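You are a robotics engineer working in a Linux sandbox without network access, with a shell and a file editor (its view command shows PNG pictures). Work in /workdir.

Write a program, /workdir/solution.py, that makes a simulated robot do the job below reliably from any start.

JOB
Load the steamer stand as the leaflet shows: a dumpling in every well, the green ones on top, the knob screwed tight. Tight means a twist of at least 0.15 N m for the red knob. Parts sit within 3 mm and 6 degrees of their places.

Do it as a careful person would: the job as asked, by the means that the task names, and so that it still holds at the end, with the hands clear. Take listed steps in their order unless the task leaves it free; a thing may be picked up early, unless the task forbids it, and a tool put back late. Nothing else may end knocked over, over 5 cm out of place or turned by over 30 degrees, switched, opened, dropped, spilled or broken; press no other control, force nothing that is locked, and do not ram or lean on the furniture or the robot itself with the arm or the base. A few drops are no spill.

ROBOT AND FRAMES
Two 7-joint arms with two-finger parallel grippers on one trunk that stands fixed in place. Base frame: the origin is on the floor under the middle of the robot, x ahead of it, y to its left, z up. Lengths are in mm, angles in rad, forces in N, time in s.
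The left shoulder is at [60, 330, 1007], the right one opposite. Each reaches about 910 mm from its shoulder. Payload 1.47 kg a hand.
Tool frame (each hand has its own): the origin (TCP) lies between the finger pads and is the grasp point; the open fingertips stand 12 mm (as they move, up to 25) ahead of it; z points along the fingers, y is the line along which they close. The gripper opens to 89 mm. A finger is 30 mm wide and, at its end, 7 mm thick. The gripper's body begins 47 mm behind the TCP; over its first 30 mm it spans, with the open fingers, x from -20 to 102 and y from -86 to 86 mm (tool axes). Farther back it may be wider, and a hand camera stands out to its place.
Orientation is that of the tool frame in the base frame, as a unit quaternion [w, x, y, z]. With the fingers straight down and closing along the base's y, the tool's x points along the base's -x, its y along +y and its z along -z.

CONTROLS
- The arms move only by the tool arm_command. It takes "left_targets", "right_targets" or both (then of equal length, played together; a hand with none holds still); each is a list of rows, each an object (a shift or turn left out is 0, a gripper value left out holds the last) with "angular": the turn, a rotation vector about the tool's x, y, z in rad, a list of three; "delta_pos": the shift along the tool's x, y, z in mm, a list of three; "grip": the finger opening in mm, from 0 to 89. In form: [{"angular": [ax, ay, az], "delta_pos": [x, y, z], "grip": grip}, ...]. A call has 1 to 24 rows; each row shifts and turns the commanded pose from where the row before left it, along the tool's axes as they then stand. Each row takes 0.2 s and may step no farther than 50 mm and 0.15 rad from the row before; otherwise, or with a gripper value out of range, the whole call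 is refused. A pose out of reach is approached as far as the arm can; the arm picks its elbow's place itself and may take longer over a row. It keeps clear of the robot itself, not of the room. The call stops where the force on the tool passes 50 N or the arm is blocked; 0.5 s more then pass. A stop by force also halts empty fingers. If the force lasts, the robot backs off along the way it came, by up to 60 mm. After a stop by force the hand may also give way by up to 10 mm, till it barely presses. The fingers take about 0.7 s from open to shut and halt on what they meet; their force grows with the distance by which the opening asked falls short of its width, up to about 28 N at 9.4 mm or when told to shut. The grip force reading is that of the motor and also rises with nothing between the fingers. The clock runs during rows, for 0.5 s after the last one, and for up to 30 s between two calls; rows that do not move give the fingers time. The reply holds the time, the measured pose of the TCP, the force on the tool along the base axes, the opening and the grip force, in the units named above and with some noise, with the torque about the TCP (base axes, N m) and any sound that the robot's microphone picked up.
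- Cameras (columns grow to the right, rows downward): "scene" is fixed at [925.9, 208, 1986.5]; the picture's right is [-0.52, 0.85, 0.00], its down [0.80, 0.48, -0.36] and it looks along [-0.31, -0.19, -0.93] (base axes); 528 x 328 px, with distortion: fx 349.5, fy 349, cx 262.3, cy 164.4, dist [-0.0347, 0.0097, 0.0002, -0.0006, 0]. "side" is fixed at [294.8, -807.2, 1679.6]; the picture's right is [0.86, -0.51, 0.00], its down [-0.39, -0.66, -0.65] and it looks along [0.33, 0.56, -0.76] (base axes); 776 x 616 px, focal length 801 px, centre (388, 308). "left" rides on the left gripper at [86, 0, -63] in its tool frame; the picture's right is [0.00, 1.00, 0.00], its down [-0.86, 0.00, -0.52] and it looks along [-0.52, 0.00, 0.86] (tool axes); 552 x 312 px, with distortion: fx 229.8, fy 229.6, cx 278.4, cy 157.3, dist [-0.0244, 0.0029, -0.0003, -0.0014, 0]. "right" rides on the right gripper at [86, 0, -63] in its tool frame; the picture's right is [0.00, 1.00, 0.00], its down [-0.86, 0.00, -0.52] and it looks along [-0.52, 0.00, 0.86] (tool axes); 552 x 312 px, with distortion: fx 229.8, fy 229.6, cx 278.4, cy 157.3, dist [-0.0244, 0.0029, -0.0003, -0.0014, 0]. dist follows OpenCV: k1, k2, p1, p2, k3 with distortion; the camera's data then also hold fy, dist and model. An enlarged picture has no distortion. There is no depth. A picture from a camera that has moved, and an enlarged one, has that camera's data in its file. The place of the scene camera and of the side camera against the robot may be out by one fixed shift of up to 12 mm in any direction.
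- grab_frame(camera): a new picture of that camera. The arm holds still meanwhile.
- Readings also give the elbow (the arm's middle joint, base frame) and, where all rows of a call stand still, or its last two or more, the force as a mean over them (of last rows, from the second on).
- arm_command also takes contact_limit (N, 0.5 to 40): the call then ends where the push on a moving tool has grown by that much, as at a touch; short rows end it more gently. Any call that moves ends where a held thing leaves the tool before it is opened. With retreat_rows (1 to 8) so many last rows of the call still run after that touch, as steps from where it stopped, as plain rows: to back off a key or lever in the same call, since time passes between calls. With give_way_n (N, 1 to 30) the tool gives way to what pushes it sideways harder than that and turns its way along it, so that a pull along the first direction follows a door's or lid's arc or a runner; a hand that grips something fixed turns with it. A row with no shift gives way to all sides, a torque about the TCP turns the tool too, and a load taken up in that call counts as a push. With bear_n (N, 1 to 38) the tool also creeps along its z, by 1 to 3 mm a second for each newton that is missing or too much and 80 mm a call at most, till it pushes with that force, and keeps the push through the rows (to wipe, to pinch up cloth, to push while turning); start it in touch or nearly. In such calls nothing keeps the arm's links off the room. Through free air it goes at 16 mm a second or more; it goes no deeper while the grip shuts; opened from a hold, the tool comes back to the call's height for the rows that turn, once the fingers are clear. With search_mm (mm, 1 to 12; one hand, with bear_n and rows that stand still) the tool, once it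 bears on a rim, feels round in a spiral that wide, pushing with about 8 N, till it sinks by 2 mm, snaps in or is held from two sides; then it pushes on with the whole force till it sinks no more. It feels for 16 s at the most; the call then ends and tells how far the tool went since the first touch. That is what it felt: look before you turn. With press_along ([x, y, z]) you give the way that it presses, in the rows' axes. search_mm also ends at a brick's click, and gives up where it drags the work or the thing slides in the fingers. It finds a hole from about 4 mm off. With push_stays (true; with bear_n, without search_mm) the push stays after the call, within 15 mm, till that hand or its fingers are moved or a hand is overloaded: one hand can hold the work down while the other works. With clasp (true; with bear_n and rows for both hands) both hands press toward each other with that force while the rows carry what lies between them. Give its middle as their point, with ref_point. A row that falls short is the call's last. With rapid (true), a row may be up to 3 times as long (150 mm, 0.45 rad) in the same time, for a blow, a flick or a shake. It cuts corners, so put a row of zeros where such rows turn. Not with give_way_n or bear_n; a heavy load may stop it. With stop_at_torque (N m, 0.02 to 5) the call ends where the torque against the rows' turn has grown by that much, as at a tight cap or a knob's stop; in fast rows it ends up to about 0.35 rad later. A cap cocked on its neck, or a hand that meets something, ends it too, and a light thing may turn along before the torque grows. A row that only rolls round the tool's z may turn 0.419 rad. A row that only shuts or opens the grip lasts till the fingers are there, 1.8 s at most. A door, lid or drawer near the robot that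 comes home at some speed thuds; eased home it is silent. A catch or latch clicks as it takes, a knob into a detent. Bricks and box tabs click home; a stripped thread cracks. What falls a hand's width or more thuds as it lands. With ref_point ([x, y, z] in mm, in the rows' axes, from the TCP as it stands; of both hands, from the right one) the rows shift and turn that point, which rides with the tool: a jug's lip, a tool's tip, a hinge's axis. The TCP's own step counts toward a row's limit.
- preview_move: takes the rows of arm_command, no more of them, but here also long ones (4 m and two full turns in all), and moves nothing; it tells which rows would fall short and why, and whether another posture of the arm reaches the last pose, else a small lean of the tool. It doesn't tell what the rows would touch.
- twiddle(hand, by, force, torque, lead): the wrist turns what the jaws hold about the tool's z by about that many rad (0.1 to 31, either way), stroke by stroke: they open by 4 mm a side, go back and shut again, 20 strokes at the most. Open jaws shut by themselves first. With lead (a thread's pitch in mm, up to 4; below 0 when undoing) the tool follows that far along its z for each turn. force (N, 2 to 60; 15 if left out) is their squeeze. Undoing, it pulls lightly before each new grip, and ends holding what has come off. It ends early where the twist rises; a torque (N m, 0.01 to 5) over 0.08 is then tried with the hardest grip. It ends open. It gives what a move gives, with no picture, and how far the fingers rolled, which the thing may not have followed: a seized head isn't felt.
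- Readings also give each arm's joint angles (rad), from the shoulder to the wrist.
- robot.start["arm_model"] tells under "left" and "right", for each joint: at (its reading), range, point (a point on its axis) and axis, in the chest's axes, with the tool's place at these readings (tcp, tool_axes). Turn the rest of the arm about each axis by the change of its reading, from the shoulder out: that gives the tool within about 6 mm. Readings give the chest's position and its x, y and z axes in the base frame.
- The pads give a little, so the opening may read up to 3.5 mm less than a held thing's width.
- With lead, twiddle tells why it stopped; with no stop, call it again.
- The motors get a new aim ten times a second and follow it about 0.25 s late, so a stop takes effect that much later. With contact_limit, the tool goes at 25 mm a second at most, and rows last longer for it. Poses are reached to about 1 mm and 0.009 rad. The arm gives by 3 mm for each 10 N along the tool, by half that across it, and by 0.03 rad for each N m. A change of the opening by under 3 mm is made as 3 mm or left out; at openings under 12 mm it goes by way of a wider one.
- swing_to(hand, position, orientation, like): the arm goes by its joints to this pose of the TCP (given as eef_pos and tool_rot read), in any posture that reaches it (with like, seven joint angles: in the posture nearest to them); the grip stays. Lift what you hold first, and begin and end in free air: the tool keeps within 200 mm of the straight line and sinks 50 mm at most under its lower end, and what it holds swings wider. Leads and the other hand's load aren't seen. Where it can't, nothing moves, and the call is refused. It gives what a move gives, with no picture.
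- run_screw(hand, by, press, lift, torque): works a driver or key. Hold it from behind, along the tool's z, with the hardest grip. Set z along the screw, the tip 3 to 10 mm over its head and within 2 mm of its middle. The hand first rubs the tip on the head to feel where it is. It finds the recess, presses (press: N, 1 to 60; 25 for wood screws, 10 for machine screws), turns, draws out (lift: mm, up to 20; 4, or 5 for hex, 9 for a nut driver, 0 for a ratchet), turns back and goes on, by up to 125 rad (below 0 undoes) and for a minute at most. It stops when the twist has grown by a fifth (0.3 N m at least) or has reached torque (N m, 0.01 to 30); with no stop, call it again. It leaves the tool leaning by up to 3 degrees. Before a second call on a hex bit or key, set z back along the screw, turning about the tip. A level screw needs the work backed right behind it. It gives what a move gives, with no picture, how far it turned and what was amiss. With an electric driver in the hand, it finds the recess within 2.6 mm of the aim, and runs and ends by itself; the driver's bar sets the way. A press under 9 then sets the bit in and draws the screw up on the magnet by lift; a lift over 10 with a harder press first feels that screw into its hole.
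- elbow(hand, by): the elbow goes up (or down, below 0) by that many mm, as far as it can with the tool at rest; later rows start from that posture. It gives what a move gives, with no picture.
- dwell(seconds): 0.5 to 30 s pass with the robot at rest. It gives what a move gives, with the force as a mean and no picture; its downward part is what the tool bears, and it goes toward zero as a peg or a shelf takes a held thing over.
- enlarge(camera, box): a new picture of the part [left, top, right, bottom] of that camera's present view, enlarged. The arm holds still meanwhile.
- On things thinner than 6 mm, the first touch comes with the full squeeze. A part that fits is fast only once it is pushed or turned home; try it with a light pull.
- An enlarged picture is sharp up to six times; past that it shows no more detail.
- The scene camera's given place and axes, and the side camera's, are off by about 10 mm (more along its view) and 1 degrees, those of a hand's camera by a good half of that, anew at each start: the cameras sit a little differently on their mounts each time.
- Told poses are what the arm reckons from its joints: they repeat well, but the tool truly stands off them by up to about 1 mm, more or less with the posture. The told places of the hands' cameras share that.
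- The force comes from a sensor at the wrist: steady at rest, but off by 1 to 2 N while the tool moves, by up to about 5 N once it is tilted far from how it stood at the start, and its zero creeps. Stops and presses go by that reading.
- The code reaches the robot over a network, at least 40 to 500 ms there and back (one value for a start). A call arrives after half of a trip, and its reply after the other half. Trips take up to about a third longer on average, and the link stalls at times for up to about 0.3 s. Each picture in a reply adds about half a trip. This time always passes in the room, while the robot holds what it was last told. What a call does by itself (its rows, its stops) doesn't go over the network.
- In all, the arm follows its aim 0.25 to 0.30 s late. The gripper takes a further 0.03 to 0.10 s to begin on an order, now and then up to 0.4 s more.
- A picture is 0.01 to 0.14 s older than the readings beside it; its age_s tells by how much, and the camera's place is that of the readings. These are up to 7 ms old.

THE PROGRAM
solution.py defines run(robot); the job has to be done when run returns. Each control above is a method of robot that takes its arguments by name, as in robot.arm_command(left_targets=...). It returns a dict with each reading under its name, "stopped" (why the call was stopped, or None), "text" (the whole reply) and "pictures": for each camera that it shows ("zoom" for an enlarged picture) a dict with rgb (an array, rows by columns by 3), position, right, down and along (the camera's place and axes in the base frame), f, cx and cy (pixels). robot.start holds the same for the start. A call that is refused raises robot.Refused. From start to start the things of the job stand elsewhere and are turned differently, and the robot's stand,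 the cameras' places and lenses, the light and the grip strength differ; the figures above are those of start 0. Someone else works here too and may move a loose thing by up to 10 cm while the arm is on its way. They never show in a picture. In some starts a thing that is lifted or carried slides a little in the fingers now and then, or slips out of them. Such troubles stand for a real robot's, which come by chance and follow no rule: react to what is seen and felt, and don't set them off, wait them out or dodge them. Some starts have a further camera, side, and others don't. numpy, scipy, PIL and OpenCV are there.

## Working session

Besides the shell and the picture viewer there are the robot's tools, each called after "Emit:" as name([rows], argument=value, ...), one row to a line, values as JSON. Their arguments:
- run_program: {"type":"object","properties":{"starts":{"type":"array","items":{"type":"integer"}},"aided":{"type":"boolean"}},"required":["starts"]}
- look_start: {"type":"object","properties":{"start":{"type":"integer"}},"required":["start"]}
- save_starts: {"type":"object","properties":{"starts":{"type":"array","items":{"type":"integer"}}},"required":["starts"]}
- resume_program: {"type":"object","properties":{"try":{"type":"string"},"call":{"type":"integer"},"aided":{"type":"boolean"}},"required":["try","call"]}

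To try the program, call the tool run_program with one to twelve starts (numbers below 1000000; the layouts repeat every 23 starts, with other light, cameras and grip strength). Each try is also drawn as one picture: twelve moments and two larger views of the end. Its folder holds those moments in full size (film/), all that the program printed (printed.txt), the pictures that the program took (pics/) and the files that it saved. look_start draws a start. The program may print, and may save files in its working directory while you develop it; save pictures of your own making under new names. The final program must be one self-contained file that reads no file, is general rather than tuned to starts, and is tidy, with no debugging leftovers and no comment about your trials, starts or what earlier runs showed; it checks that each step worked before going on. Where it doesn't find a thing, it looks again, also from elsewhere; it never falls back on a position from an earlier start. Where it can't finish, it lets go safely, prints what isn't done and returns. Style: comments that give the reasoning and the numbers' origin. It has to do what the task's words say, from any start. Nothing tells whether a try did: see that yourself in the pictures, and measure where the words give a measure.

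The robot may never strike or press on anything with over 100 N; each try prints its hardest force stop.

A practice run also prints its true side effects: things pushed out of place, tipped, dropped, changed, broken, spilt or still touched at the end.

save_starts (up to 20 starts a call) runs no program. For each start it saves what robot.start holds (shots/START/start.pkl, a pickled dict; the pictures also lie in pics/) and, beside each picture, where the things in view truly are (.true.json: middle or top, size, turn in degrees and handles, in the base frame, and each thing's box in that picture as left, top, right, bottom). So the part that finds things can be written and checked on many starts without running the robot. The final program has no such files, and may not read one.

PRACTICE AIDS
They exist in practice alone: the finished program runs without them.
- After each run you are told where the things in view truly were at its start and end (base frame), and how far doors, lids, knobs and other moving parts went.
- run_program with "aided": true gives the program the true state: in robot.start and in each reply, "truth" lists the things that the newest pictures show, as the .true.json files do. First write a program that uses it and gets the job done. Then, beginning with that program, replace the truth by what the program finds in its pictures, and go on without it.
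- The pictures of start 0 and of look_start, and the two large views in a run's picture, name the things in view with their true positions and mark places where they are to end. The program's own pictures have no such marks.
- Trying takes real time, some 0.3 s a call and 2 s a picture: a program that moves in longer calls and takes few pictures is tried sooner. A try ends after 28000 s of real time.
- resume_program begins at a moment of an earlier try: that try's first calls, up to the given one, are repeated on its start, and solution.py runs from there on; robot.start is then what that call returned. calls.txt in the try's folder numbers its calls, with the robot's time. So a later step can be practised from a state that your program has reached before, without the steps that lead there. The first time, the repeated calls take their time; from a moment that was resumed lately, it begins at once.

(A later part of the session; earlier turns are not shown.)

Emit:
run_program(starts=[139,140,144,145,146,147,148,150,156,157], aided=true)

```text
start 139: the program ran to its end; ended at 1643 s after 795 calls; force stops 0; side effects: none; picture: runs/041_start139/film.png
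truly, at the start (base frame, mm): steamer stand middle [578.0, 90.0, 853.0], turned -90.0 degrees; short spacer middle [453.0, 41.0, 780.0], turned -97.0 degrees; steamer plate middle [624.0, 622.0, 777.0], turned -29.0 degrees; wheat dumpling middle [693.0, -170.0, 779.0], turned 88.0 degrees; wheat dumpling middle [559.0, -241.0, 783.0], turned 71.0 degrees; wheat dumpling middle [473.0, 102.0, 783.0], turned 32.0 degrees; wheat dumpling middle [647.0, -347.0, 783.0], turned -16.0 degrees; long spacer middle [577.0, -184.0, 788.0], turned 46.0 degrees; steamer plate middle [516.0, 402.0, 777.0], turned -70.0 degrees; wheat dumpling middle [557.0, -308.0, 783.0], turned 71.0 degrees; wheat dumpling middle [491.0, -215.0, 783.0], turned 178.0 degrees; wheat dumpling middle [629.0, -237.0, 783.0], turned -145.0 degrees; wheat dumpling middle [559.0, -96.0, 783.0], turned -101.0 degrees; long spacer middle [603.0, -20.0, 788.0], turned -90.0 degrees; steamer plate middle [600.0, 254.0, 777.0], turned -50.0 degrees; spinach dumpling middle [534.0, -427.0, 774.0], turned 57.0 degrees
truly, at the end (base frame, mm): steamer stand middle [577.0, 89.0, 853.0], turned -98.0 degrees; short spacer middle [577.0, 89.0, 792.0], turned -99.0 degrees; steamer plate middle [577.0, 89.0, 903.0], turned -98.0 degrees; wheat dumpling middle [551.0, 124.0, 867.0], turned -74.0 degrees; wheat dumpling middle [550.0, 124.0, 821.0], turned 98.0 degrees; wheat dumpling middle [602.0, 56.0, 821.0], turned 5.0 degrees; wheat dumpling middle [542.0, 63.0, 867.0], turned 16.0 degrees; long spacer middle [577.0, 90.0, 876.0], turned 59.0 degrees; steamer plate middle [577.0, 89.0, 857.0], turned -98.0 degrees; wheat dumpling middle [612.0, 115.0, 867.0], turned 104.0 degrees; wheat dumpling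 middle [542.0, 64.0, 821.0], turned -164.0 degrees; wheat dumpling middle [603.0, 55.0, 867.0], turned -133.0 degrees; wheat dumpling middle [611.0, 115.0, 821.0], turned -89.0 degrees; long spacer middle [576.0, 89.0, 830.0], turned -98.0 degrees; steamer plate middle [576.0, 90.0, 811.0], turned -8.0 degrees; spinach dumpling middle [552.0, 124.0, 913.0], turned -58.0 degrees
Step 18: a green dumpling is not where it was.
The stand is loaded and its knob is tight.
real 2092

start 140: the program ran to its end; ended at 1322 s after 753 calls; force stops 0; side effects: none; picture: runs/041_start140/film.png
truly, at the start (base frame, mm): steamer stand middle [578.0, -10.0, 853.0], turned -90.0 degrees; short spacer middle [703.0, -204.0, 769.0], turned 83.0 degrees; steamer plate middle [581.0, 487.0, 777.0], turned 87.0 degrees; wheat dumpling middle [630.0, -201.0, 783.0], turned 73.0 degrees; wheat dumpling middle [559.0, -341.0, 783.0], turned 71.0 degrees; wheat dumpling middle [556.0, -136.0, 783.0], turned -108.0 degrees; wheat dumpling middle [626.0, -268.0, 783.0], turned 137.0 degrees; long spacer middle [680.0, -239.0, 788.0], turned 70.0 degrees; steamer plate middle [516.0, 302.0, 777.0], turned -70.0 degrees; wheat dumpling middle [561.0, -420.0, 783.0], turned 123.0 degrees; wheat dumpling middle [490.0, -270.0, 783.0], turned -154.0 degrees; wheat dumpling middle [481.0, -345.0, 783.0], turned 101.0 degrees; wheat dumpling middle [559.0, -196.0, 783.0], turned -101.0 degrees; long spacer middle [467.0, -18.0, 788.0], turned 90.0 degrees; steamer plate middle [600.0, 154.0, 777.0], turned -50.0 degrees; spinach dumpling middle [465.0, -106.0, 783.0], turned 131.0 degrees
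truly, at the end (base frame, mm): steamer stand middle [579.0, -10.0, 853.0], turned -95.0 degrees; short spacer middle [579.0, -10.0, 914.0], turned -73.0 degrees; steamer plate middle [579.0, -10.0, 903.0], turned 84.0 degrees; wheat dumpling middle [551.0, 23.0, 821.0], turned 89.0 degrees; wheat dumpling middle [607.0, -43.0, 867.0], turned 91.0 degrees; wheat dumpling middle [611.0, 18.0, 821.0], turned -152.0 degrees; wheat dumpling middle [546.0, -38.0, 821.0], turned 152.0 degrees; long spacer middle [580.0, -10.0, 876.0], turned 93.0 degrees; steamer plate middle [579.0, -10.0, 857.0], turned -95.0 degrees; wheat dumpling middle [547.0, -37.0, 867.0], turned 146.0 degrees; wheat dumpling middle [613.0, 17.0, 867.0], turned -139.0 degrees; wheat dumpling middle [553.0, 23.0, 867.0], turned 130.0 degrees; wheat dumpling middle [606.0, -43.0, 821.0], turned -96.0 degrees; long spacer middle [579.0, -11.0, 830.0], turned 60.0 degrees; steamer plate middle [578.0, -10.0, 811.0], turned -95.0 degrees; spinach dumpling middle [612.0, 18.0, 913.0], turned 135.0 degrees
Step 7: a part slipped out of the fingers.
The stand is loaded and its knob is tight.
real 1837

start 144: the program ran to its end; ended at 1252 s after 688 calls; force stops 0; side effects: none; picture: runs/041_start144/film.png
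truly, at the start (base frame, mm): steamer stand middle [628.0, 40.0, 853.0], turned -90.0 degrees; short spacer middle [497.0, 27.0, 780.0], turned 163.0 degrees; steamer plate middle [599.0, 562.0, 777.0], turned 26.0 degrees; wheat dumpling middle [680.0, -151.0, 783.0], turned 73.0 degrees; wheat dumpling middle [588.0, -285.0, 783.0], turned -86.0 degrees; wheat dumpling middle [614.0, -132.0, 783.0], turned 167.0 degrees; wheat dumpling middle [522.0, -55.0, 783.0], turned 119.0 degrees; long spacer middle [578.0, -78.0, 788.0], turned 113.0 degrees; steamer plate middle [566.0, 352.0, 777.0], turned -70.0 degrees; wheat dumpling middle [729.0, -382.0, 783.0], turned -3.0 degrees; wheat dumpling middle [527.0, -201.0, 783.0], turned 119.0 degrees; wheat dumpling middle [658.0, -226.0, 783.0], turned 72.0 degrees; wheat dumpling middle [724.0, -222.0, 783.0], turned 55.0 degrees; long spacer middle [543.0, -136.0, 788.0], turned 43.0 degrees; steamer plate middle [650.0, 204.0, 777.0], turned -50.0 degrees; spinach dumpling middle [502.0, -285.0, 783.0], turned -15.0 degrees
truly, at the end (base frame, mm): steamer stand middle [629.0, 41.0, 853.0], turned -93.0 degrees; short spacer middle [629.0, 41.0, 914.0], turned 150.0 degrees; steamer plate middle [629.0, 41.0, 903.0], turned -3.0 degrees; wheat dumpling middle [597.0, 12.0, 821.0], turned 96.0 degrees; wheat dumpling middle [597.0, 11.0, 867.0], turned -63.0 degrees; wheat dumpling middle [661.0, 69.0, 821.0], turned 79.0 degrees; wheat dumpling middle [657.0, 9.0, 821.0], turned 126.0 degrees; long spacer middle [629.0, 41.0, 830.0], turned 124.0 degrees; steamer plate middle [629.0, 40.0, 857.0], turned -93.0 degrees; wheat dumpling middle [600.0, 72.0, 867.0], turned 34.0 degrees; wheat dumpling middle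 [659.0, 9.0, 867.0], turned 137.0 degrees; wheat dumpling middle [599.0, 72.0, 821.0], turned 89.0 degrees; wheat dumpling middle [662.0, 69.0, 867.0], turned 62.0 degrees; long spacer middle [630.0, 41.0, 876.0], turned 51.0 degrees; steamer plate middle [628.0, 41.0, 811.0], turned -93.0 degrees; spinach dumpling middle [657.0, 9.0, 913.0], turned 2.0 degrees
The stand is loaded and its knob is tight.
real 1752

start 145: the program ran to its end; ended at 1347 s after 751 calls; force stops 0; side effects: none; picture: runs/041_start145/film.png
truly, at the start (base frame, mm): steamer stand middle [628.0, 40.0, 853.0], turned -90.0 degrees; short spacer middle [510.0, 220.0, 780.0], turned -95.0 degrees; steamer plate middle [708.0, 573.0, 777.0], turned 161.0 degrees; wheat dumpling middle [702.0, -117.0, 783.0], turned 171.0 degrees; wheat dumpling middle [662.0, -415.0, 783.0], turned 5.0 degrees; wheat dumpling middle [529.0, -116.0, 783.0], turned -82.0 degrees; wheat dumpling middle [613.0, -296.0, 783.0], turned -89.0 degrees; long spacer middle [722.0, 15.0, 788.0], turned 102.0 degrees; steamer plate middle [566.0, 352.0, 777.0], turned -70.0 degrees; wheat dumpling middle [728.0, -412.0, 783.0], turned -79.0 degrees; wheat dumpling middle [529.0, -198.0, 783.0], turned 97.0 degrees; wheat dumpling middle [700.0, -250.0, 783.0], turned -14.0 degrees; wheat dumpling middle [689.0, -352.0, 783.0], turned 65.0 degrees; long spacer middle [496.0, -69.0, 788.0], turned 117.0 degrees; steamer plate middle [650.0, 204.0, 777.0], turned -50.0 degrees; spinach dumpling middle [608.0, -414.0, 783.0], turned -1.0 degrees
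truly, at the end (base frame, mm): steamer stand middle [629.0, 40.0, 853.0], turned -93.0 degrees; short spacer middle [629.0, 41.0, 914.0], turned -121.0 degrees; steamer plate middle [629.0, 40.0, 903.0], turned 87.0 degrees; wheat dumpling middle [658.0, 9.0, 821.0], turned -167.0 degrees; wheat dumpling middle [598.0, 12.0, 867.0], turned 42.0 degrees; wheat dumpling middle [661.0, 69.0, 821.0], turned -65.0 degrees; wheat dumpling middle [658.0, 8.0, 867.0], turned -72.0 degrees; long spacer middle [629.0, 40.0, 876.0], turned 95.0 degrees; steamer plate middle [629.0, 40.0, 857.0], turned -93.0 degrees; wheat dumpling middle [600.0, 72.0, 867.0], turned -42.0 degrees; wheat dumpling middle [597.0, 11.0, 821.0], turned 151.0 degrees; wheat dumpling middle [600.0, 71.0, 821.0], turned 19.0 degrees; wheat dumpling middle [662.0, 69.0, 867.0], turned 103.0 degrees; long spacer middle [628.0, 41.0, 830.0], turned 127.0 degrees; steamer plate middle [629.0, 40.0, 811.0], turned -93.0 degrees; spinach dumpling middle [601.0, 72.0, 913.0], turned 36.0 degrees
The stand is loaded and its knob is tight.
real 1879

start 146: the program ran to its end; ended at 2472 s after 1503 calls; force stops 0; side effects: none; picture: runs/041_start146/film.png
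truly, at the start (base frame, mm): steamer stand middle [628.0, -60.0, 853.0], turned -90.0 degrees; short spacer middle [494.0, -191.0, 780.0], turned 178.0 degrees; steamer plate middle [603.0, 461.0, 777.0], turned -23.0 degrees; wheat dumpling middle [639.0, -184.0, 783.0], turned -6.0 degrees; wheat dumpling middle [568.0, -164.0, 783.0], turned -175.0 degrees; wheat dumpling middle [543.0, -230.0, 783.0], turned 91.0 degrees; wheat dumpling middle [679.0, -295.0, 783.0], turned 50.0 degrees; long spacer middle [766.0, -144.0, 769.0], turned 97.0 degrees; steamer plate middle [566.0, 252.0, 777.0], turned -70.0 degrees; wheat dumpling middle [710.0, -503.0, 783.0], turned -50.0 degrees; wheat dumpling middle [540.0, -320.0, 783.0], turned -154.0 degrees; wheat dumpling middle [675.0, -399.0, 783.0], turned -171.0 degrees; wheat dumpling middle [609.0, -246.0, 783.0], turned -101.0 degrees; long spacer middle [495.0, -80.0, 788.0], turned -170.0 degrees; steamer plate middle [650.0, 104.0, 777.0], turned -50.0 degrees; spinach dumpling middle [536.0, -386.0, 783.0], turned -81.0 degrees
truly, at the end (base frame, mm): steamer stand middle [628.0, -60.0, 853.0], turned -95.0 degrees; short spacer middle [628.0, -60.0, 792.0], turned 178.0 degrees; steamer plate middle [629.0, -60.0, 903.0], turned -97.0 degrees; wheat dumpling middle [661.0, -32.0, 821.0], turned -27.0 degrees; wheat dumpling middle [602.0, -26.0, 867.0], turned 170.0 degrees; wheat dumpling middle [662.0, -32.0, 867.0], turned 111.0 degrees; wheat dumpling middle [654.0, -94.0, 821.0], turned 70.0 degrees; long spacer middle [628.0, -60.0, 876.0], turned -73.0 degrees; steamer plate middle [629.0, -60.0, 857.0], turned -96.0 degrees; wheat dumpling middle [656.0, -93.0, 867.0], turned -19.0 degrees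; wheat dumpling middle [601.0, -26.0, 821.0], turned -145.0 degrees; wheat dumpling middle [595.0, -87.0, 867.0], turned -161.0 degrees; wheat dumpling middle [595.0, -88.0, 821.0], turned -180.0 degrees; long spacer middle [628.0, -61.0, 830.0], turned -167.0 degrees; steamer plate middle [628.0, -60.0, 811.0], turned -96.0 degrees; spinach dumpling middle [595.0, -86.0, 913.0], turned 134.0 degrees
Step 3: a part slipped out of the fingers.
Step 4: the fingers missed the wheat dumpling.
Step 6: a part slipped out of the fingers.
Step 6: a part slipped out of the fingers.
Step 10: a part slipped out of the fingers.
Step 15: a part slipped out of the fingers.
The stand is loaded and its knob is tight.
real 2833

start 147: the program ran to its end; ended at 1555 s after 973 calls; force stops 0; side effects: none; picture: runs/041_start147/film.png
truly, at the start (base frame, mm): steamer stand middle [578.0, -10.0, 853.0], turned -90.0 degrees; short spacer middle [558.0, -147.0, 780.0], turned 127.0 degrees; steamer plate middle [530.0, 497.0, 777.0], turned 12.0 degrees; wheat dumpling middle [630.0, -201.0, 783.0], turned 73.0 degrees; wheat dumpling middle [591.0, -353.0, 783.0], turned 58.0 degrees; wheat dumpling middle [466.0, -210.0, 783.0], turned -169.0 degrees; wheat dumpling middle [675.0, -266.0, 783.0], turned -49.0 degrees; long spacer middle [480.0, -385.0, 788.0], turned 111.0 degrees; steamer plate middle [516.0, 302.0, 777.0], turned -70.0 degrees; wheat dumpling middle [634.0, -530.0, 774.0], turned -151.0 degrees; wheat dumpling middle [490.0, -270.0, 783.0], turned -154.0 degrees; wheat dumpling middle [459.0, -442.0, 783.0], turned 77.0 degrees; wheat dumpling middle [559.0, -196.0, 783.0], turned -101.0 degrees; long spacer middle [460.0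, 3.0, 788.0], turned 32.0 degrees; steamer plate middle [600.0, 154.0, 777.0], turned -50.0 degrees; spinach dumpling middle [461.0, -139.0, 783.0], turned 76.0 degrees
truly, at the end (base frame, mm): steamer stand middle [580.0, -12.0, 853.0], turned -93.0 degrees; short spacer middle [580.0, -12.0, 914.0], turned 141.0 degrees; steamer plate middle [580.0, -12.0, 903.0], turned -3.0 degrees; wheat dumpling middle [611.0, 16.0, 821.0], turned 40.0 degrees; wheat dumpling middle [548.0, -41.0, 821.0], turned 74.0 degrees; wheat dumpling middle [608.0, -44.0, 821.0], turned -147.0 degrees; wheat dumpling middle [552.0, 20.0, 867.0], turned -11.0 degrees; long spacer middle [580.0, -12.0, 830.0], turned 155.0 degrees; steamer plate middle [580.0, -12.0, 857.0], turned -93.0 degrees; wheat dumpling middle [548.0, -40.0, 867.0], turned -136.0 degrees; wheat dumpling middle [552.0, 19.0, 821.0], turned -132.0 degrees; wheat dumpling middle [612.0, 17.0, 867.0], turned 129.0 degrees; wheat dumpling middle [608.0, -44.0, 867.0], turned -98.0 degrees; long spacer middle [580.0, -12.0, 876.0], turned 65.0 degrees; steamer plate middle [580.0, -12.0, 811.0], turned 87.0 degrees; spinach dumpling middle [613.0, 16.0, 913.0], turned 92.0 degrees
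Step 3: a part slipped out of the fingers.
Step 7: a part slipped out of the fingers.
The stand is loaded and its knob is tight.
real 2041

start 148: the program ran to its end; ended at 1871 s after 1029 calls; force stops 0; side effects: none; picture: runs/041_start148/film.png
truly, at the start (base frame, mm): steamer stand middle [678.0, 40.0, 853.0], turned -90.0 degrees; short spacer middle [558.0, 176.0, 780.0], turned 156.0 degrees; steamer plate middle [743.0, 565.0, 777.0], turned 47.0 degrees; wheat dumpling middle [730.0, -151.0, 783.0], turned 73.0 degrees; wheat dumpling middle [659.0, -291.0, 783.0], turned 71.0 degrees; wheat dumpling middle [587.0, -151.0, 783.0], turned 104.0 degrees; wheat dumpling middle [764.0, -258.0, 783.0], turned 31.0 degrees; long spacer middle [546.0, 20.0, 788.0], turned -152.0 degrees; steamer plate middle [616.0, 352.0, 777.0], turned -70.0 degrees; wheat dumpling middle [635.0, -369.0, 783.0], turned -139.0 degrees; wheat dumpling middle [648.0, -110.0, 783.0], turned -83.0 degrees; wheat dumpling middle [753.0, -331.0, 783.0], turned -23.0 degrees; wheat dumpling middle [562.0, -86.0, 783.0], turned -156.0 degrees; long spacer middle [571.0, -214.0, 788.0], turned 47.0 degrees; steamer plate middle [700.0, 204.0, 777.0], turned -50.0 degrees; spinach dumpling middle [556.0, -312.0, 783.0], turned 77.0 degrees
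truly, at the end (base frame, mm): steamer stand middle [676.0, 40.0, 853.0], turned -94.0 degrees; short spacer middle [677.0, 40.0, 792.0], turned 138.0 degrees; steamer plate middle [676.0, 40.0, 903.0], turned -4.0 degrees; wheat dumpling middle [708.0, 68.0, 821.0], turned 24.0 degrees; wheat dumpling middle [649.0, 74.0, 867.0], turned 90.0 degrees; wheat dumpling middle [710.0, 68.0, 867.0], turned 108.0 degrees; wheat dumpling middle [644.0, 11.0, 821.0], turned 52.0 degrees; long spacer middle [676.0, 39.0, 830.0], turned -161.0 degrees; steamer plate middle [676.0, 40.0, 857.0], turned -94.0 degrees; wheat dumpling middle [705.0, 8.0, 867.0], turned -127.0 degrees; wheat dumpling middle [644.0, 12.0, 867.0], turned -60.0 degrees; wheat dumpling middle [648.0, 73.0, 821.0], turned -21.0 degrees; wheat dumpling middle [705.0, 7.0, 821.0], turned -163.0 degrees; long spacer middle [677.0, 40.0, 876.0], turned 53.0 degrees; steamer plate middle [676.0, 40.0, 811.0], turned -94.0 degrees; spinach dumpling middle [704.0, 7.0, 913.0], turned 102.0 degrees
Step 3: a part slipped out of the fingers.
Step 5: a part slipped out of the fingers.
Step 6: a part slipped out of the fingers.
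The stand is loaded and its knob is tight.
real 2282

start 150: the program ran to its end; ended at 1635 s after 958 calls; force stops 0; side effects: none; picture: runs/041_start150/film.png
truly, at the start (base frame, mm): steamer stand middle [578.0, -10.0, 853.0], turned -90.0 degrees; short spacer middle [514.0, -118.0, 780.0], turned -106.0 degrees; steamer plate middle [600.0, 450.0, 777.0], turned -90.0 degrees; wheat dumpling middle [465.0, -409.0, 783.0], turned 167.0 degrees; wheat dumpling middle [522.0, -489.0, 779.0], turned 173.0 degrees; wheat dumpling middle [450.0, -250.0, 783.0], turned 66.0 degrees; wheat dumpling middle [650.0, -467.0, 783.0], turned -79.0 degrees; long spacer middle [467.0, 147.0, 788.0], turned 173.0 degrees; steamer plate middle [516.0, 302.0, 777.0], turned -70.0 degrees; wheat dumpling middle [627.0, -244.0, 783.0], turned 30.0 degrees; wheat dumpling middle [694.0, -349.0, 778.0], turned 94.0 degrees; wheat dumpling middle [481.0, -169.0, 783.0], turned 120.0 degrees; wheat dumpling middle [545.0, -194.0, 783.0], turned 168.0 degrees; long spacer middle [594.0, -338.0, 788.0], turned 77.0 degrees; steamer plate middle [600.0, 154.0, 777.0], turned -50.0 degrees; spinach dumpling middle [486.0, -336.0, 783.0], turned -81.0 degrees
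truly, at the end (base frame, mm): steamer stand middle [577.0, -9.0, 853.0], turned -93.0 degrees; short spacer middle [577.0, -9.0, 914.0], turned -122.0 degrees; steamer plate middle [577.0, -9.0, 903.0], turned -93.0 degrees; wheat dumpling middle [609.0, 20.0, 867.0], turned -156.0 degrees; wheat dumpling middle [546.0, -37.0, 867.0], turned -159.0 degrees; wheat dumpling middle [605.0, -41.0, 821.0], turned 87.0 degrees; wheat dumpling middle [605.0, -41.0, 867.0], turned -43.0 degrees; long spacer middle [576.0, -9.0, 830.0], turned 154.0 degrees; steamer plate middle [577.0, -9.0, 857.0], turned -93.0 degrees; wheat dumpling middle [544.0, -37.0, 821.0], turned 46.0 degrees; wheat dumpling middle [548.0, 23.0, 867.0], turned 86.0 degrees; wheat dumpling middle [608.0, 20.0, 821.0], turned 137.0 degrees; wheat dumpling middle [547.0, 22.0, 821.0], turned -175.0 degrees; long spacer middle [577.0, -9.0, 876.0], turned 105.0 degrees; steamer plate middle [576.0, -9.0, 811.0], turned -93.0 degrees; spinach dumpling middle [606.0, -41.0, 913.0], turned -28.0 degrees
Step 1: the fingers missed the short spacer.
Step 20: the knob is not in the fingers as it should be.
The stand is loaded and its knob is tight.
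real 2099

start 156: the program ran to its end; ended at 1593 s after 980 calls; force stops 0; side effects: none; picture: runs/041_start156/film.png
truly, at the start (base frame, mm): steamer stand middle [622.0, 47.0, 853.0], turned -90.0 degrees; short spacer middle [627.0, -47.0, 780.0], turned 164.0 degrees; steamer plate middle [594.0, 546.0, 777.0], turned -179.0 degrees; wheat dumpling middle [780.0, -14.0, 774.0], turned -24.0 degrees; wheat dumpling middle [737.0, -183.0, 778.0], turned -8.0 degrees; wheat dumpling middle [531.0, -144.0, 783.0], turned 104.0 degrees; wheat dumpling middle [670.0, -211.0, 783.0], turned 137.0 degrees; long spacer middle [594.0, -339.0, 788.0], turned 99.0 degrees; steamer plate middle [559.0, 359.0, 777.0], turned -70.0 degrees; wheat dumpling middle [597.0, -395.0, 783.0], turned -62.0 degrees; wheat dumpling middle [534.0, -213.0, 783.0], turned -154.0 degrees; wheat dumpling middle [673.0, -280.0, 783.0], turned -145.0 degrees; wheat dumpling middle [639.0, -120.0, 783.0], turned 156.0 degrees; long spacer middle [594.0, -269.0, 788.0], turned 155.0 degrees; steamer plate middle [643.0, 211.0, 777.0], turned -50.0 degrees; spinach dumpling middle [528.0, -426.0, 778.0], turned -96.0 degrees
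truly, at the end (base frame, mm): steamer stand middle [620.0, 47.0, 853.0], turned -90.0 degrees; short spacer middle [621.0, 47.0, 792.0], turned 169.0 degrees; steamer plate middle [621.0, 48.0, 903.0], turned 90.0 degrees; wheat dumpling middle [591.0, 17.0, 867.0], turned 4.0 degrees; wheat dumpling middle [591.0, 77.0, 867.0], turned -27.0 degrees; wheat dumpling middle [651.0, 17.0, 821.0], turned 129.0 degrees; wheat dumpling middle [651.0, 78.0, 821.0], turned 146.0 degrees; long spacer middle [620.0, 47.0, 876.0], turned 142.0 degrees; steamer plate middle [621.0, 47.0, 857.0], turned -90.0 degrees; wheat dumpling middle [651.0, 17.0, 867.0], turned -27.0 degrees; wheat dumpling middle [591.0, 16.0, 821.0], turned -150.0 degrees; wheat dumpling middle [590.0, 77.0, 821.0], turned -136.0 degrees; wheat dumpling middle [651.0, 77.0, 867.0], turned 71.0 degrees; long spacer middle [621.0, 47.0, 830.0], turned -172.0 degrees; steamer plate middle [620.0, 47.0, 811.0], turned -90.0 degrees; spinach dumpling middle [591.0, 78.0, 913.0], turned -45.0 degrees
Step 19: a short spacer is not where it was.
The stand is loaded and its knob is tight.
real 2085

start 157: the program ran to its end; ended at 1923 s after 1003 calls; force stops 0; side effects: none; picture: runs/041_start157/film.png
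truly, at the start (base frame, mm): steamer stand middle [628.0, -10.0, 853.0], turned -90.0 degrees; short spacer middle [719.0, -360.0, 780.0], turned -5.0 degrees; steamer plate middle [692.0, 509.0, 777.0], turned 175.0 degrees; wheat dumpling middle [677.0, -188.0, 783.0], turned -51.0 degrees; wheat dumpling middle [515.0, -266.0, 783.0], turned -35.0 degrees; wheat dumpling middle [523.0, -188.0, 783.0], turned 31.0 degrees; wheat dumpling middle [599.0, -332.0, 783.0], turned -67.0 degrees; long spacer middle [523.0, -72.0, 788.0], turned 155.0 degrees; steamer plate middle [566.0, 302.0, 777.0], turned -70.0 degrees; wheat dumpling middle [655.0, -483.0, 778.0], turned 95.0 degrees; wheat dumpling middle [608.0, -415.0, 783.0], turned 168.0 degrees; wheat dumpling middle [745.0, -413.0, 778.0], turned 9.0 degrees; wheat dumpling middle [609.0, -196.0, 783.0], turned -101.0 degrees; long spacer middle [523.0, 1.0, 788.0], turned -30.0 degrees; steamer plate middle [650.0, 154.0, 777.0], turned -50.0 degrees; spinach dumpling middle [536.0, -336.0, 783.0], turned -81.0 degrees
truly, at the end (base frame, mm): steamer stand middle [630.0, -9.0, 853.0], turned -92.0 degrees; short spacer middle [629.0, -10.0, 914.0], turned 17.0 degrees; steamer plate middle [630.0, -9.0, 903.0], turned 88.0 degrees; wheat dumpling middle [662.0, 20.0, 821.0], turned -40.0 degrees; wheat dumpling middle [599.0, -38.0, 821.0], turned -32.0 degrees; wheat dumpling middle [601.0, 22.0, 821.0], turned 20.0 degrees; wheat dumpling middle [660.0, -40.0, 867.0], turned -49.0 degrees; long spacer middle [630.0, -10.0, 876.0], turned 171.0 degrees; steamer plate middle [630.0, -9.0, 857.0], turned -92.0 degrees; wheat dumpling middle [599.0, -39.0, 867.0], turned 90.0 degrees; wheat dumpling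 middle [662.0, 19.0, 867.0], turned -154.0 degrees; wheat dumpling middle [601.0, 23.0, 867.0], turned 51.0 degrees; wheat dumpling middle [659.0, -40.0, 821.0], turned -78.0 degrees; long spacer middle [630.0, -10.0, 830.0], turned -22.0 degrees; steamer plate middle [630.0, -9.0, 811.0], turned -92.0 degrees; spinach dumpling middle [661.0, 21.0, 913.0], turned -63.0 degrees
Step 8: the plate does not go over the rod.
Step 15: a part slipped out of the fingers.
The stand is loaded and its knob is tight.
real 2543
```

```bash
cd /workdir && cp solution.py tmp/solution_dev041.py && cat dev/build.py && python3 dev/build.py final && wc solution.py && python3 -m py_compile solution.py && grep -n -i -E "dbg|pickle|LOG\b|truth|open\(|trial|start [0-9]" solution.py | head -40; awk 'length > 120' solution.py | wc -l
```

```text
import glob,sys,re
src=''.join(open(f).read() for f in sorted(glob.glob('/workdir/src/*.py')))
if 'final' in sys.argv:
    src=''.join(l for l in src.splitlines(True) if not l.rstrip().endswith('#DBG'))
for a in sys.argv[1:]:
    if a.endswith('.py'): src+=open(a).read()
open('/workdir/solution.py','w').write(src.rstrip()+'\n'); compile(src,'s','exec'); print(len(src.splitlines()),'lines')
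2144 lines
  2144  14500 114155 solution.py
421:        red, green, blue = np.moveaxis(np.log(self.rgb + 4), -1, 0)
426:        """Log of red/green, of blue/green and of green, each less the board's: free of cast and exposure."""
532:            normal, uv, dim = outline(view, edges, x)[1][::2], pixels(view, edges[0][::2], grid), np.log(grey + 15)
1013:    def is_open(self, view, point):
1040:                    if view.holds(uv, 11 * scale) and (floors[0] > BOARD_Z or self.is_open(view, point)):
23
```

```bash
cd /workdir && ls runs | tail -15 && cat runs/041_start150/printed.txt && cat runs/041_start157/printed.txt && df -h . | tail -1 && free -m
```

```text
038_start135
038_start136
038_start137
039_start137
040_start21
041_start139
041_start140
041_start144
041_start145
041_start146
041_start147
041_start148
041_start150
041_start156
041_start157
Step 1: the fingers missed the short spacer.
Step 20: the knob is not in the fingers as it should be.
The stand is loaded and its knob is tight.
real 2099
Step 8: the plate does not go over the rod.
Step 15: a part slipped out of the fingers.
The stand is loaded and its knob is tight.
real 2543
/dev/vda        252G  5.7G   76G   7% /
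               total        used        free      shared  buff/cache   available
Mem:            3984         326        3711          13         141        3658
Swap:              0           0           0
```

```bash
cd /workdir && sed -n 1,420p solution.py
```

```text
"""Load the steamer stand as the leaflet shows and screw its knob tight.

Leaflet: short spacer, plate, 4 wheat dumplings, long spacer, plate, 4 wheat dumplings, long spacer,
plate, 4 green dumplings, short spacer, knob.  The tiers stand well above well.

Everything is found with the two hand cameras.  Lengths are in mm and in the base frame unless a name
or a comment says otherwise.
"""
import math
from contextlib import suppress
from dataclasses import dataclass, replace
from functools import cached_property
from itertools import islice, product

import cv2
import numpy as np
from scipy import ndimage
from scipy.optimize import least_squares
from scipy.spatial import cKDTree
from scipy.spatial.transform import Rotation

# ----------------------------------------------------------------------------------------------
# Sizes, measured by triangulation in enlarged hand-camera pictures
# ----------------------------------------------------------------------------------------------
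CLOTH_Z = 759.0        # the table's top
BOARD_Z = 769.0        # the long wooden board on it
ROD_TOP = BOARD_Z + 169.0      # the stand's rod, threaded at the top
THREAD_START = 5.0     # the knob's thread (M8, pitch 1.25) begins this far up its bore
HUB = 8.0              # a plate's thickness at its hub, where it lies between two spacers

UP = np.array([0.0, 0.0, 1.0])
DOWN = np.diag([-1.0, 1.0, -1.0])            # fingers straight down, camera towards -x


class Failure(Exception):
    """The job cannot be carried on."""


class Trouble(Exception):
    """A step went wrong in a way that a fresh look and another attempt may mend."""
    weight = 1         # how many attempts it uses up


class Lost(Trouble):
    """Something is not where it was last seen."""
    weight = 2


class Bumped(Lost):
    """The arm ran into something, so it must not try the same many times."""
    weight = 9


class Stuck(Trouble):
    """A joint has come to its end."""


class Halted(Exception):
    """The arm stopped as for a slip, but the part is still in the fingers."""


class Slipped(Lost):
    """A part has left the fingers."""


def turn(axis, degrees):
    """Rotation matrix (or a stack of them) about an axis."""
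    return Rotation.from_rotvec(np.multiply.outer(np.radians(degrees), np.asarray(axis, float))).as_matrix()


def unit(v):
    v = np.asarray(v, float)
    return v / np.maximum(np.linalg.norm(v, axis=-1, keepdims=True), 1e-9)


def apart(a, b):
    """Level distance."""
    return np.linalg.norm((a - b)[..., :2], axis=-1)


def heading(degrees):
    a = np.radians(degrees)
    return np.stack([np.cos(a), np.sin(a), np.zeros_like(a)], -1)


def bearing(v):
    return np.degrees(np.arctan2(v[..., 1], v[..., 0]))


def wrap(degrees, period=360.0):
    return (degrees + period / 2) % period - period / 2


def tilt_of(axis):
    return np.degrees(np.arccos(np.clip(np.asarray(axis)[..., 2], -1, 1)))


def swing(axis):
    """The shortest rotation that takes the vertical to this axis."""
    axis = np.asarray(axis, float)
    pivot = unit(np.cross(UP, axis) + [1e-7, 0, 0])
    return Rotation.from_rotvec(pivot * np.radians(tilt_of(axis))[..., None]).as_matrix()


def attitude(yaw, pitch=0.0):
    """Tool orientation.  The camera stands towards yaw + 180; with pitch > 0 its side goes down."""
    return turn(UP, yaw) @ DOWN @ turn((0, -1, 0), pitch)


def apply(R, v):
    """R @ v for stacks of matrices and vectors."""
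    return (R @ np.asarray(v, float)[..., None])[..., 0]


def ring(radius, count, start=0.0):
    return radius * heading(start + np.arange(count) * 360.0 / count)


# ----------------------------------------------------------------------------------------------
# The gripper's shape (tool frame) and the arms' motion
# ----------------------------------------------------------------------------------------------
def fingertip(gap):
    """Tool z of the fingertips: they swing on 55 mm links, from 25 at the most to 12 when wide open."""
    return math.sqrt(55.0 ** 2 - (gap / 2 - 9.3) ** 2) - 30.0


def finger_boxes(gap):
    """Both fingers with their links, as rows of x, y and z limits."""
    y, z = gap / 2, fingertip(gap)
    one = [(-16, 16, y, y + 6.5, z - 41, z),           # pad and blade
           (-9, 9, y + 6.5, y + 14, z - 50, z - 8),    # backing
           (-14, 14, y, y + 19, z - 70, z - 39),       # knuckle
           (-8, 8, y, y + 35, -80, z - 50),            # outer link
           (-8, 8, y, y + 52, -85, z - 60)]
    return np.array(one + [(a, b, -d, -c, e, f) for a, b, c, d, e, f in one], float)


def corners(boxes):
    return np.stack([boxes[..., [i, 2 + j, 4 + k]] for i in (0, 1) for j in (0, 1) for k in (0, 1)], -2)


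BODY_BOXES = np.array([(-23, 23, -53, 53, -77, -47), (-31, 31, -53, 53, -110, -77),
                       (-39, 39, -55, 50, -200, -110), (-48, 48, -48, 48, -300, -190),
                       (-57, -33, -19, 19, -125, -82),                                   # counterweight
                       (76, 104, -22, 22, -100, -63), (90, 114, -22, 22, -102, -75),     # camera
                       (38, 80, -9, 9, -132, -95)], float)                               # its bracket


def hand_boxes(gap):
    return np.concatenate([finger_boxes(gap), BODY_BOXES])


class Arm:
    """One arm.  Rows shift the commanded pose, so that pose is tracked here in p and R."""

    # From arm_model: joint 6 lies 247 mm behind the TCP and 76 mm aside, at most 649 mm from the shoulder.
    WRIST_BACK, WRIST_ASIDE, STRETCH = 247.0, 76.0, 649.0

    def __init__(self, robot, name):
        self.robot, self.name = robot, name
        self.side = 1 if name == "left" else -1
        self.shoulder = np.array(robot.start["chest position"]) + robot.start["arm_model"][name]["point"][0]
        self.read(robot.start)
        self.p, self.R = self.at, self.at_R
        self.rest = np.array([560.0, self.side * 600, 1030])      # above everything, where the other arm never comes
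        self.opening = 89.0
        self.held = None       # the part in the fingers, in the tool frame
        self.jaws = None       # the openings that go with it
        self.way_out = None    # while it works among things, the place to which it can safely draw back
        self.camera = Camera(self)

    def read(self, reply):
        get = lambda key: reply[f"{self.name}_{key}"]
        w, x, y, z = get("tool_rot")
        self.at, self.at_R = np.array(get("eef_pos"), float), Rotation.from_quat([x, y, z, w]).as_matrix()
        self.force, self.torque = np.array(get("wrist_force"), float), np.array(get("ft_torque"), float)
        self.gap, self.squeeze = get("finger_gap"), get("grasp_force")
        self.joints, self.elbow = np.array(get("joint angles")), np.array(get("elbow"))
        return reply

    # ---- what the arm can do ----
    def wrist(self, p, R):
        """Joint 6's place with the arm at its longest, for one pose or a stack of them."""
        z = R[..., 2]
        foot = p - self.WRIST_BACK * z
        to_shoulder = self.shoulder - foot
        return foot + self.WRIST_ASIDE * unit(to_shoulder - (to_shoulder * z).sum(-1, keepdims=True) * z)

    def slack(self, p, R):
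        """How much of the arm's length is left over."""
        return self.STRETCH - np.linalg.norm(self.wrist(p, R) - self.shoulder, axis=-1)

    def tucked(self, p, R, spare=3):
        """These places, drawn in towards the shoulder where they are out of reach."""
        for _ in range(3):
            p = p + unit((self.shoulder - p) * [1, 1, 0]) * np.maximum(spare - self.slack(p, R), 0)[..., None]
        return p

    def clear_of_trunk(self, wrist):
        return (wrist[..., 0] > 230) & (np.linalg.norm(wrist - self.shoulder, axis=-1) > 270)

    def twist(self, p, R):
        """The tool's roll in degrees, 0..360.  Joint 7 ends at 0 and 360, where the camera faces the shoulder."""
        level = np.swapaxes(swing(-R[..., 2]), -1, -2) @ R
        return (bearing(-level[..., 0]) - bearing(p - self.shoulder)) % 360

    def roll_room(self, p, R):
        """Degrees left before joint 7's end, reckoned both from above and along the tool."""
        to_shoulder = apply(np.swapaxes(R, -1, -2), self.shoulder - p)
        return np.minimum(abs(wrap(self.twist(p, R))), abs(bearing(to_shoulder)))

    def present_twist(self):
        """The commanded twist, on the side of joint 7's end where the joint really is."""
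        by_joint = 180 + self.side * math.degrees(self.joints[6])
        return by_joint + wrap(self.twist(self.p, self.R) - by_joint)

    def sweep(self, start, twist, p, R):
        """Poses from start (a pose with this twist) to p, R, rolling the way round that joint 7 allows."""
        p0, R0 = start
        lean0, lean1 = (Rotation.from_matrix(swing(-r[:, 2])).as_rotvec() for r in (R0, R))
        roll = self.twist(p, R) - twist
        count = math.ceil(max(np.linalg.norm(p - p0) / 22, abs(roll) / 4, np.linalg.norm(lean1 - lean0) / 0.07, 1))
        t = np.arange(1, count + 1) / count
        ps = p0 + np.outer(t, p - p0)
        yaws = twist + roll * t + bearing(ps - self.shoulder)
        return ps, Rotation.from_rotvec(lean0 + np.outer(t, lean1 - lean0)).as_matrix() @ attitude(yaws)

    # ---- moving ----
    def send(self, rows, **options):
        """Play rows, 24 to a call.  True if they ended at a touch that was asked for."""
        for i in range(0, len(rows), 24):
            reply = self.read(self.robot.arm_command(**{self.name + "_targets": rows[i:i + 24]}, **options))
            if reply["stopped"] or "out of reach" in reply["text"]:
                self.p, self.R = self.at, self.at_R
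                if "as much as was asked" in str(reply["stopped"]):
                    return True
                if "left the tool" not in str(reply["stopped"]):
                    raise Bumped(reply["stopped"]) if reply["stopped"] else Stuck("a pose was out of reach")
                # Fingers that rebound from their aim set this stop off as well.
                if self.held and not self.grips():
                    self.held = None
                    raise Slipped("a part slipped out of the fingers")
                if any("delta_pos" in row for row in rows):
                    raise Halted
        return False

    def follow(self, ps, Rs, step=49.0, rest=0, grip=None, **options):
        """Run through these poses in rows of at most `step` mm and 0.149 rad, then `rest` still rows."""
        ps, Rs = np.array([self.p, *ps]), Rotation.from_matrix([self.R, *Rs])
        turns = (Rs[:-1].inv() * Rs[1:]).as_rotvec()
        cost = np.maximum(np.linalg.norm(np.diff(ps, axis=0), axis=1) / step, np.linalg.norm(turns, axis=1) / 0.149)
        along = np.r_[0, np.cumsum(cost + 1e-9)]
        rows = []
        for t in np.linspace(0, along[-1], math.ceil(along[-1]) + 1)[1:]:
            i = min(np.searchsorted(along, t), len(cost)) - 1
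            part = (t - along[i]) / (along[i + 1] - along[i])
            p, R = ps[i] + part * (ps[i + 1] - ps[i]), (Rs[i] * Rotation.from_rotvec(part * turns[i])).as_matrix()
            rows.append({"delta_pos": (self.R.T @ (p - self.p)).tolist(),
                         "angular": Rotation.from_matrix(self.R.T @ R).as_rotvec().tolist()})
            self.p, self.R = p, R
        if grip is not None:
            rows[0]["grip"] = self.opening = float(grip)
        try:
            return self.send(rows + [{}] * rest, **options)
        except Halted:       # go on from the stretch on which the hand stands
            away = np.linalg.norm(ps - self.p, axis=1)
            i = 1 + np.argmin(away[:-1] + away[1:] - np.linalg.norm(np.diff(ps, axis=0), axis=1))
            return self.follow(ps[i:], Rs[i:].as_matrix(), step, rest, **options)

    def line(self, p, R=None, **options):
        return self.follow([p], [self.R if R is None else R], **options)

    def settle(self):
        """In some postures the arm stays 3 or 4 mm short of its aim.  Its readings show that, so make it up."""
        for _ in range(2):
            if np.linalg.norm(self.at - self.p) > 0.7:
                aim, self.p = self.p, self.at
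                self.line(aim, rest=1)

    def creep(self, p, step=2.5, limit=3.5):
        """Feel the way to p; False if something is in the way.  The moving sensor errs by up to 2 N,
        so a touch counts only if it comes again at the same place."""
        way, touched = unit(p - self.p), None
        while self.line(p, step=step, contact_limit=limit):
            if touched is not None and (self.at - touched) @ way < 2:
                return False
            touched = self.at
            self.line(touched - 3 * way)
        return True

    def fly(self, p, R):
        """Straight to a pose, or as near to it as the arm reaches; for heights where nothing stands."""
        ps, Rs = self.sweep((self.p, self.R), self.present_twist(), self.tucked(p, R), R)
        self.follow(self.tucked(ps, Rs), Rs, rest=2)
        self.lift_elbow()

    def lift_elbow(self):
        """The elbow drifts sideways as the hand moves about, which in time winds joint 1 up to its end."""
        if 0.4 < abs(self.joints[2]) < 2.7:
            self.read(self.robot.elbow(hand=self.name, by=150))

    @property
    def parked(self):
        return np.linalg.norm(self.p - self.rest) < 5

    @property
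    def flipped(self):
        """Whether the shoulder or the wrist has turned over, or a joint is near the end of its range."""
        return abs(self.joints[[0, 2, 4]]).max() > 1.9 or self.joints[5] < 0 or abs(self.joints[6]) > 3

    def retire(self):
        """From a safe height to the resting place, and into the posture that arm_model gives for it."""
        try:
            if not self.parked:
                self.fly(self.rest, attitude(180))
        except Stuck:      # a swing may sink by 50 mm and turn the hand over
            with suppress(Stuck):
                self.line(self.tucked(np.r_[self.p[:2], 1120], self.R))
        if abs(self.joints[2]) > 0.4 or self.flipped or not self.parked:
            self.read(self.robot.swing_to(hand=self.name, position=self.rest.tolist(), orientation=[0, 1, 0, 0],
                                          like=[-0.5, 0.27, 0, 1.53, 0, 1.34, -0.5]))
            self.p, self.R = self.at, self.at_R

    def grip(self, opening):
        self.opening = float(opening)
        self.send([{"grip": self.opening}])

    def see_held(self):
        """How the part sits in the fingers now (it may have slid, and a plate droops); None if it isn't seen."""
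        kind, guess = self.held.kind, self.held.carried(self.at, self.at_R)
        if kind is PLATE:
            view = self.camera.shoot([0, 60, 300, 312] if self.held.centre[1] < 0 else [252, 60, 552, 312])
            fit = fit_vents([view], guess, (5, 3, 8, 8, 8), 16)
            found = fit.match >= 8
        else:
            view = self.camera.shoot_at(guess.centre, max(kind.radius, kind.height / 2) + 10)
            squash = 1 - self.gap / (2 * kind.radius) if kind in DUMPLINGS else 0
            guess.frame = (np.eye(3) - squash * np.outer(self.at_R[:, 1], self.at_R[:, 1])) @ guess.frame
            fit = fit_outline([view], guess, (3, 0.4, 3, 6), axes=self.at_R)
            fit.frame = swing(unit(fit.axis))
            found = fit.match > 0.4
        held = fit.seen_from(self.at, self.at_R)
        return held if found else None

    def grips(self):
        """Whether the fingers, once at rest, are closed on the part that they should hold."""
        for _ in range(8):       # on a soft thing they may bounce for a few seconds
            gap, squeeze = self.gap, self.squeeze
            self.read(self.robot.dwell(seconds=0.5))
            if abs(self.gap - gap) < 0.5 and abs(self.squeeze - squeeze) < 1:
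                break
        if abs(self.gap - self.jaws.width) > 4:
            return False
        # Empty fingers read up to 0.5 N, and at times a dumpling reads no more.
        return squeeze + self.squeeze > 2 or self.see_held() is not None

    def boxes(self, gap):
        """The hand at this gap, with what it holds."""
        if self.held is None:
            return hand_boxes(gap)
        shell = self.held.place(self.held.kind.shell)
        return np.vstack([hand_boxes(gap), np.c_[shell.min(0), shell.max(0)].ravel()])


# ----------------------------------------------------------------------------------------------
# Hand cameras
# ----------------------------------------------------------------------------------------------
CAMERA_LEAN = 31.14    # degrees by which a hand camera looks towards its fingers
CAMERA_AXES = turn((0, -1, 0), CAMERA_LEAN) @ turn(UP, 90)      # right, down and along in the tool frame
PAD_GIVE = 1.5         # the fingers stand about this much farther apart than the gap reads
TONE_WEIGHTS = np.float32([2, 2, 1])       # hue tells more of an edge than brightness does


class View:
    """An enlarged (hence undistorted) picture and the true pose of the camera that took it."""

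    def __init__(self, picture, camera, gap):
        self.picture, self.camera = picture, camera
        self.rgb = cv2.GaussianBlur(picture["rgb"].astype(np.float32), (0, 0), 0.7)
        self.f = picture["f"]
        self.centre = np.array([picture["cx"], picture["cy"]]) - 0.5        # in array indices
        self.size = np.array(self.rgb.shape[1::-1])
        told = np.column_stack([picture["right"], picture["down"], picture["along"]])
        tool_R = Rotation.from_matrix(told @ CAMERA_AXES.T).as_matrix()
        tool_p = np.array(picture["position"]) - tool_R @ camera.told_place
        self.C, self.A = tool_p + tool_R @ camera.place, tool_R @ camera.axes
        self.covered = np.zeros(self.rgb.shape[:2], np.float32)
        for box in finger_boxes(gap + PAD_GIVE) + [-2, 2, -0.5, 0.5, 0, 0.5]:
            self.cover(tool_p + corners(box) @ tool_R.T)

    def project(self, points):
        d = (points - self.C) @ self.A
        return self.centre + self.f * d[..., :2] / np.maximum(d[..., 2:], 1.0)

    def rays(self, uv):
        d = (np.asarray(uv, float) - self.centre) / self.f
        return np.concatenate([d, np.ones_like(d[..., :1])], -1) @ self.A.T

    def at_height(self, uv, z):
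        d = self.rays(uv)
        return self.C + d * (z - self.C[2]) / np.minimum(d[..., 2:], -1e-3)

    def scale(self, point):
        """Pixels per mm at this point."""
        return self.f / np.maximum((point - self.C) @ self.A[:, 2], 1.0)

    def holds(self, uv, border=0.0):
        return ((uv >= border) & (uv <= self.size - 1 - border)).all(-1)

    def shows(self, uv, border=3.0):
        """Which of these pixels lie in the picture and are not known to be covered."""
        return self.holds(uv, border) & (sample(self.covered, uv) < 0.5)

    def cover(self, points):
        """Leave out what lies behind a convex body."""
        if len(points):
            cv2.fillConvexPoly(self.covered, cv2.convexHull(np.clip(self.project(points), -3e4, 3e4).astype(np.int32)), 1)

    @cached_property
    def raw_tone(self):
```

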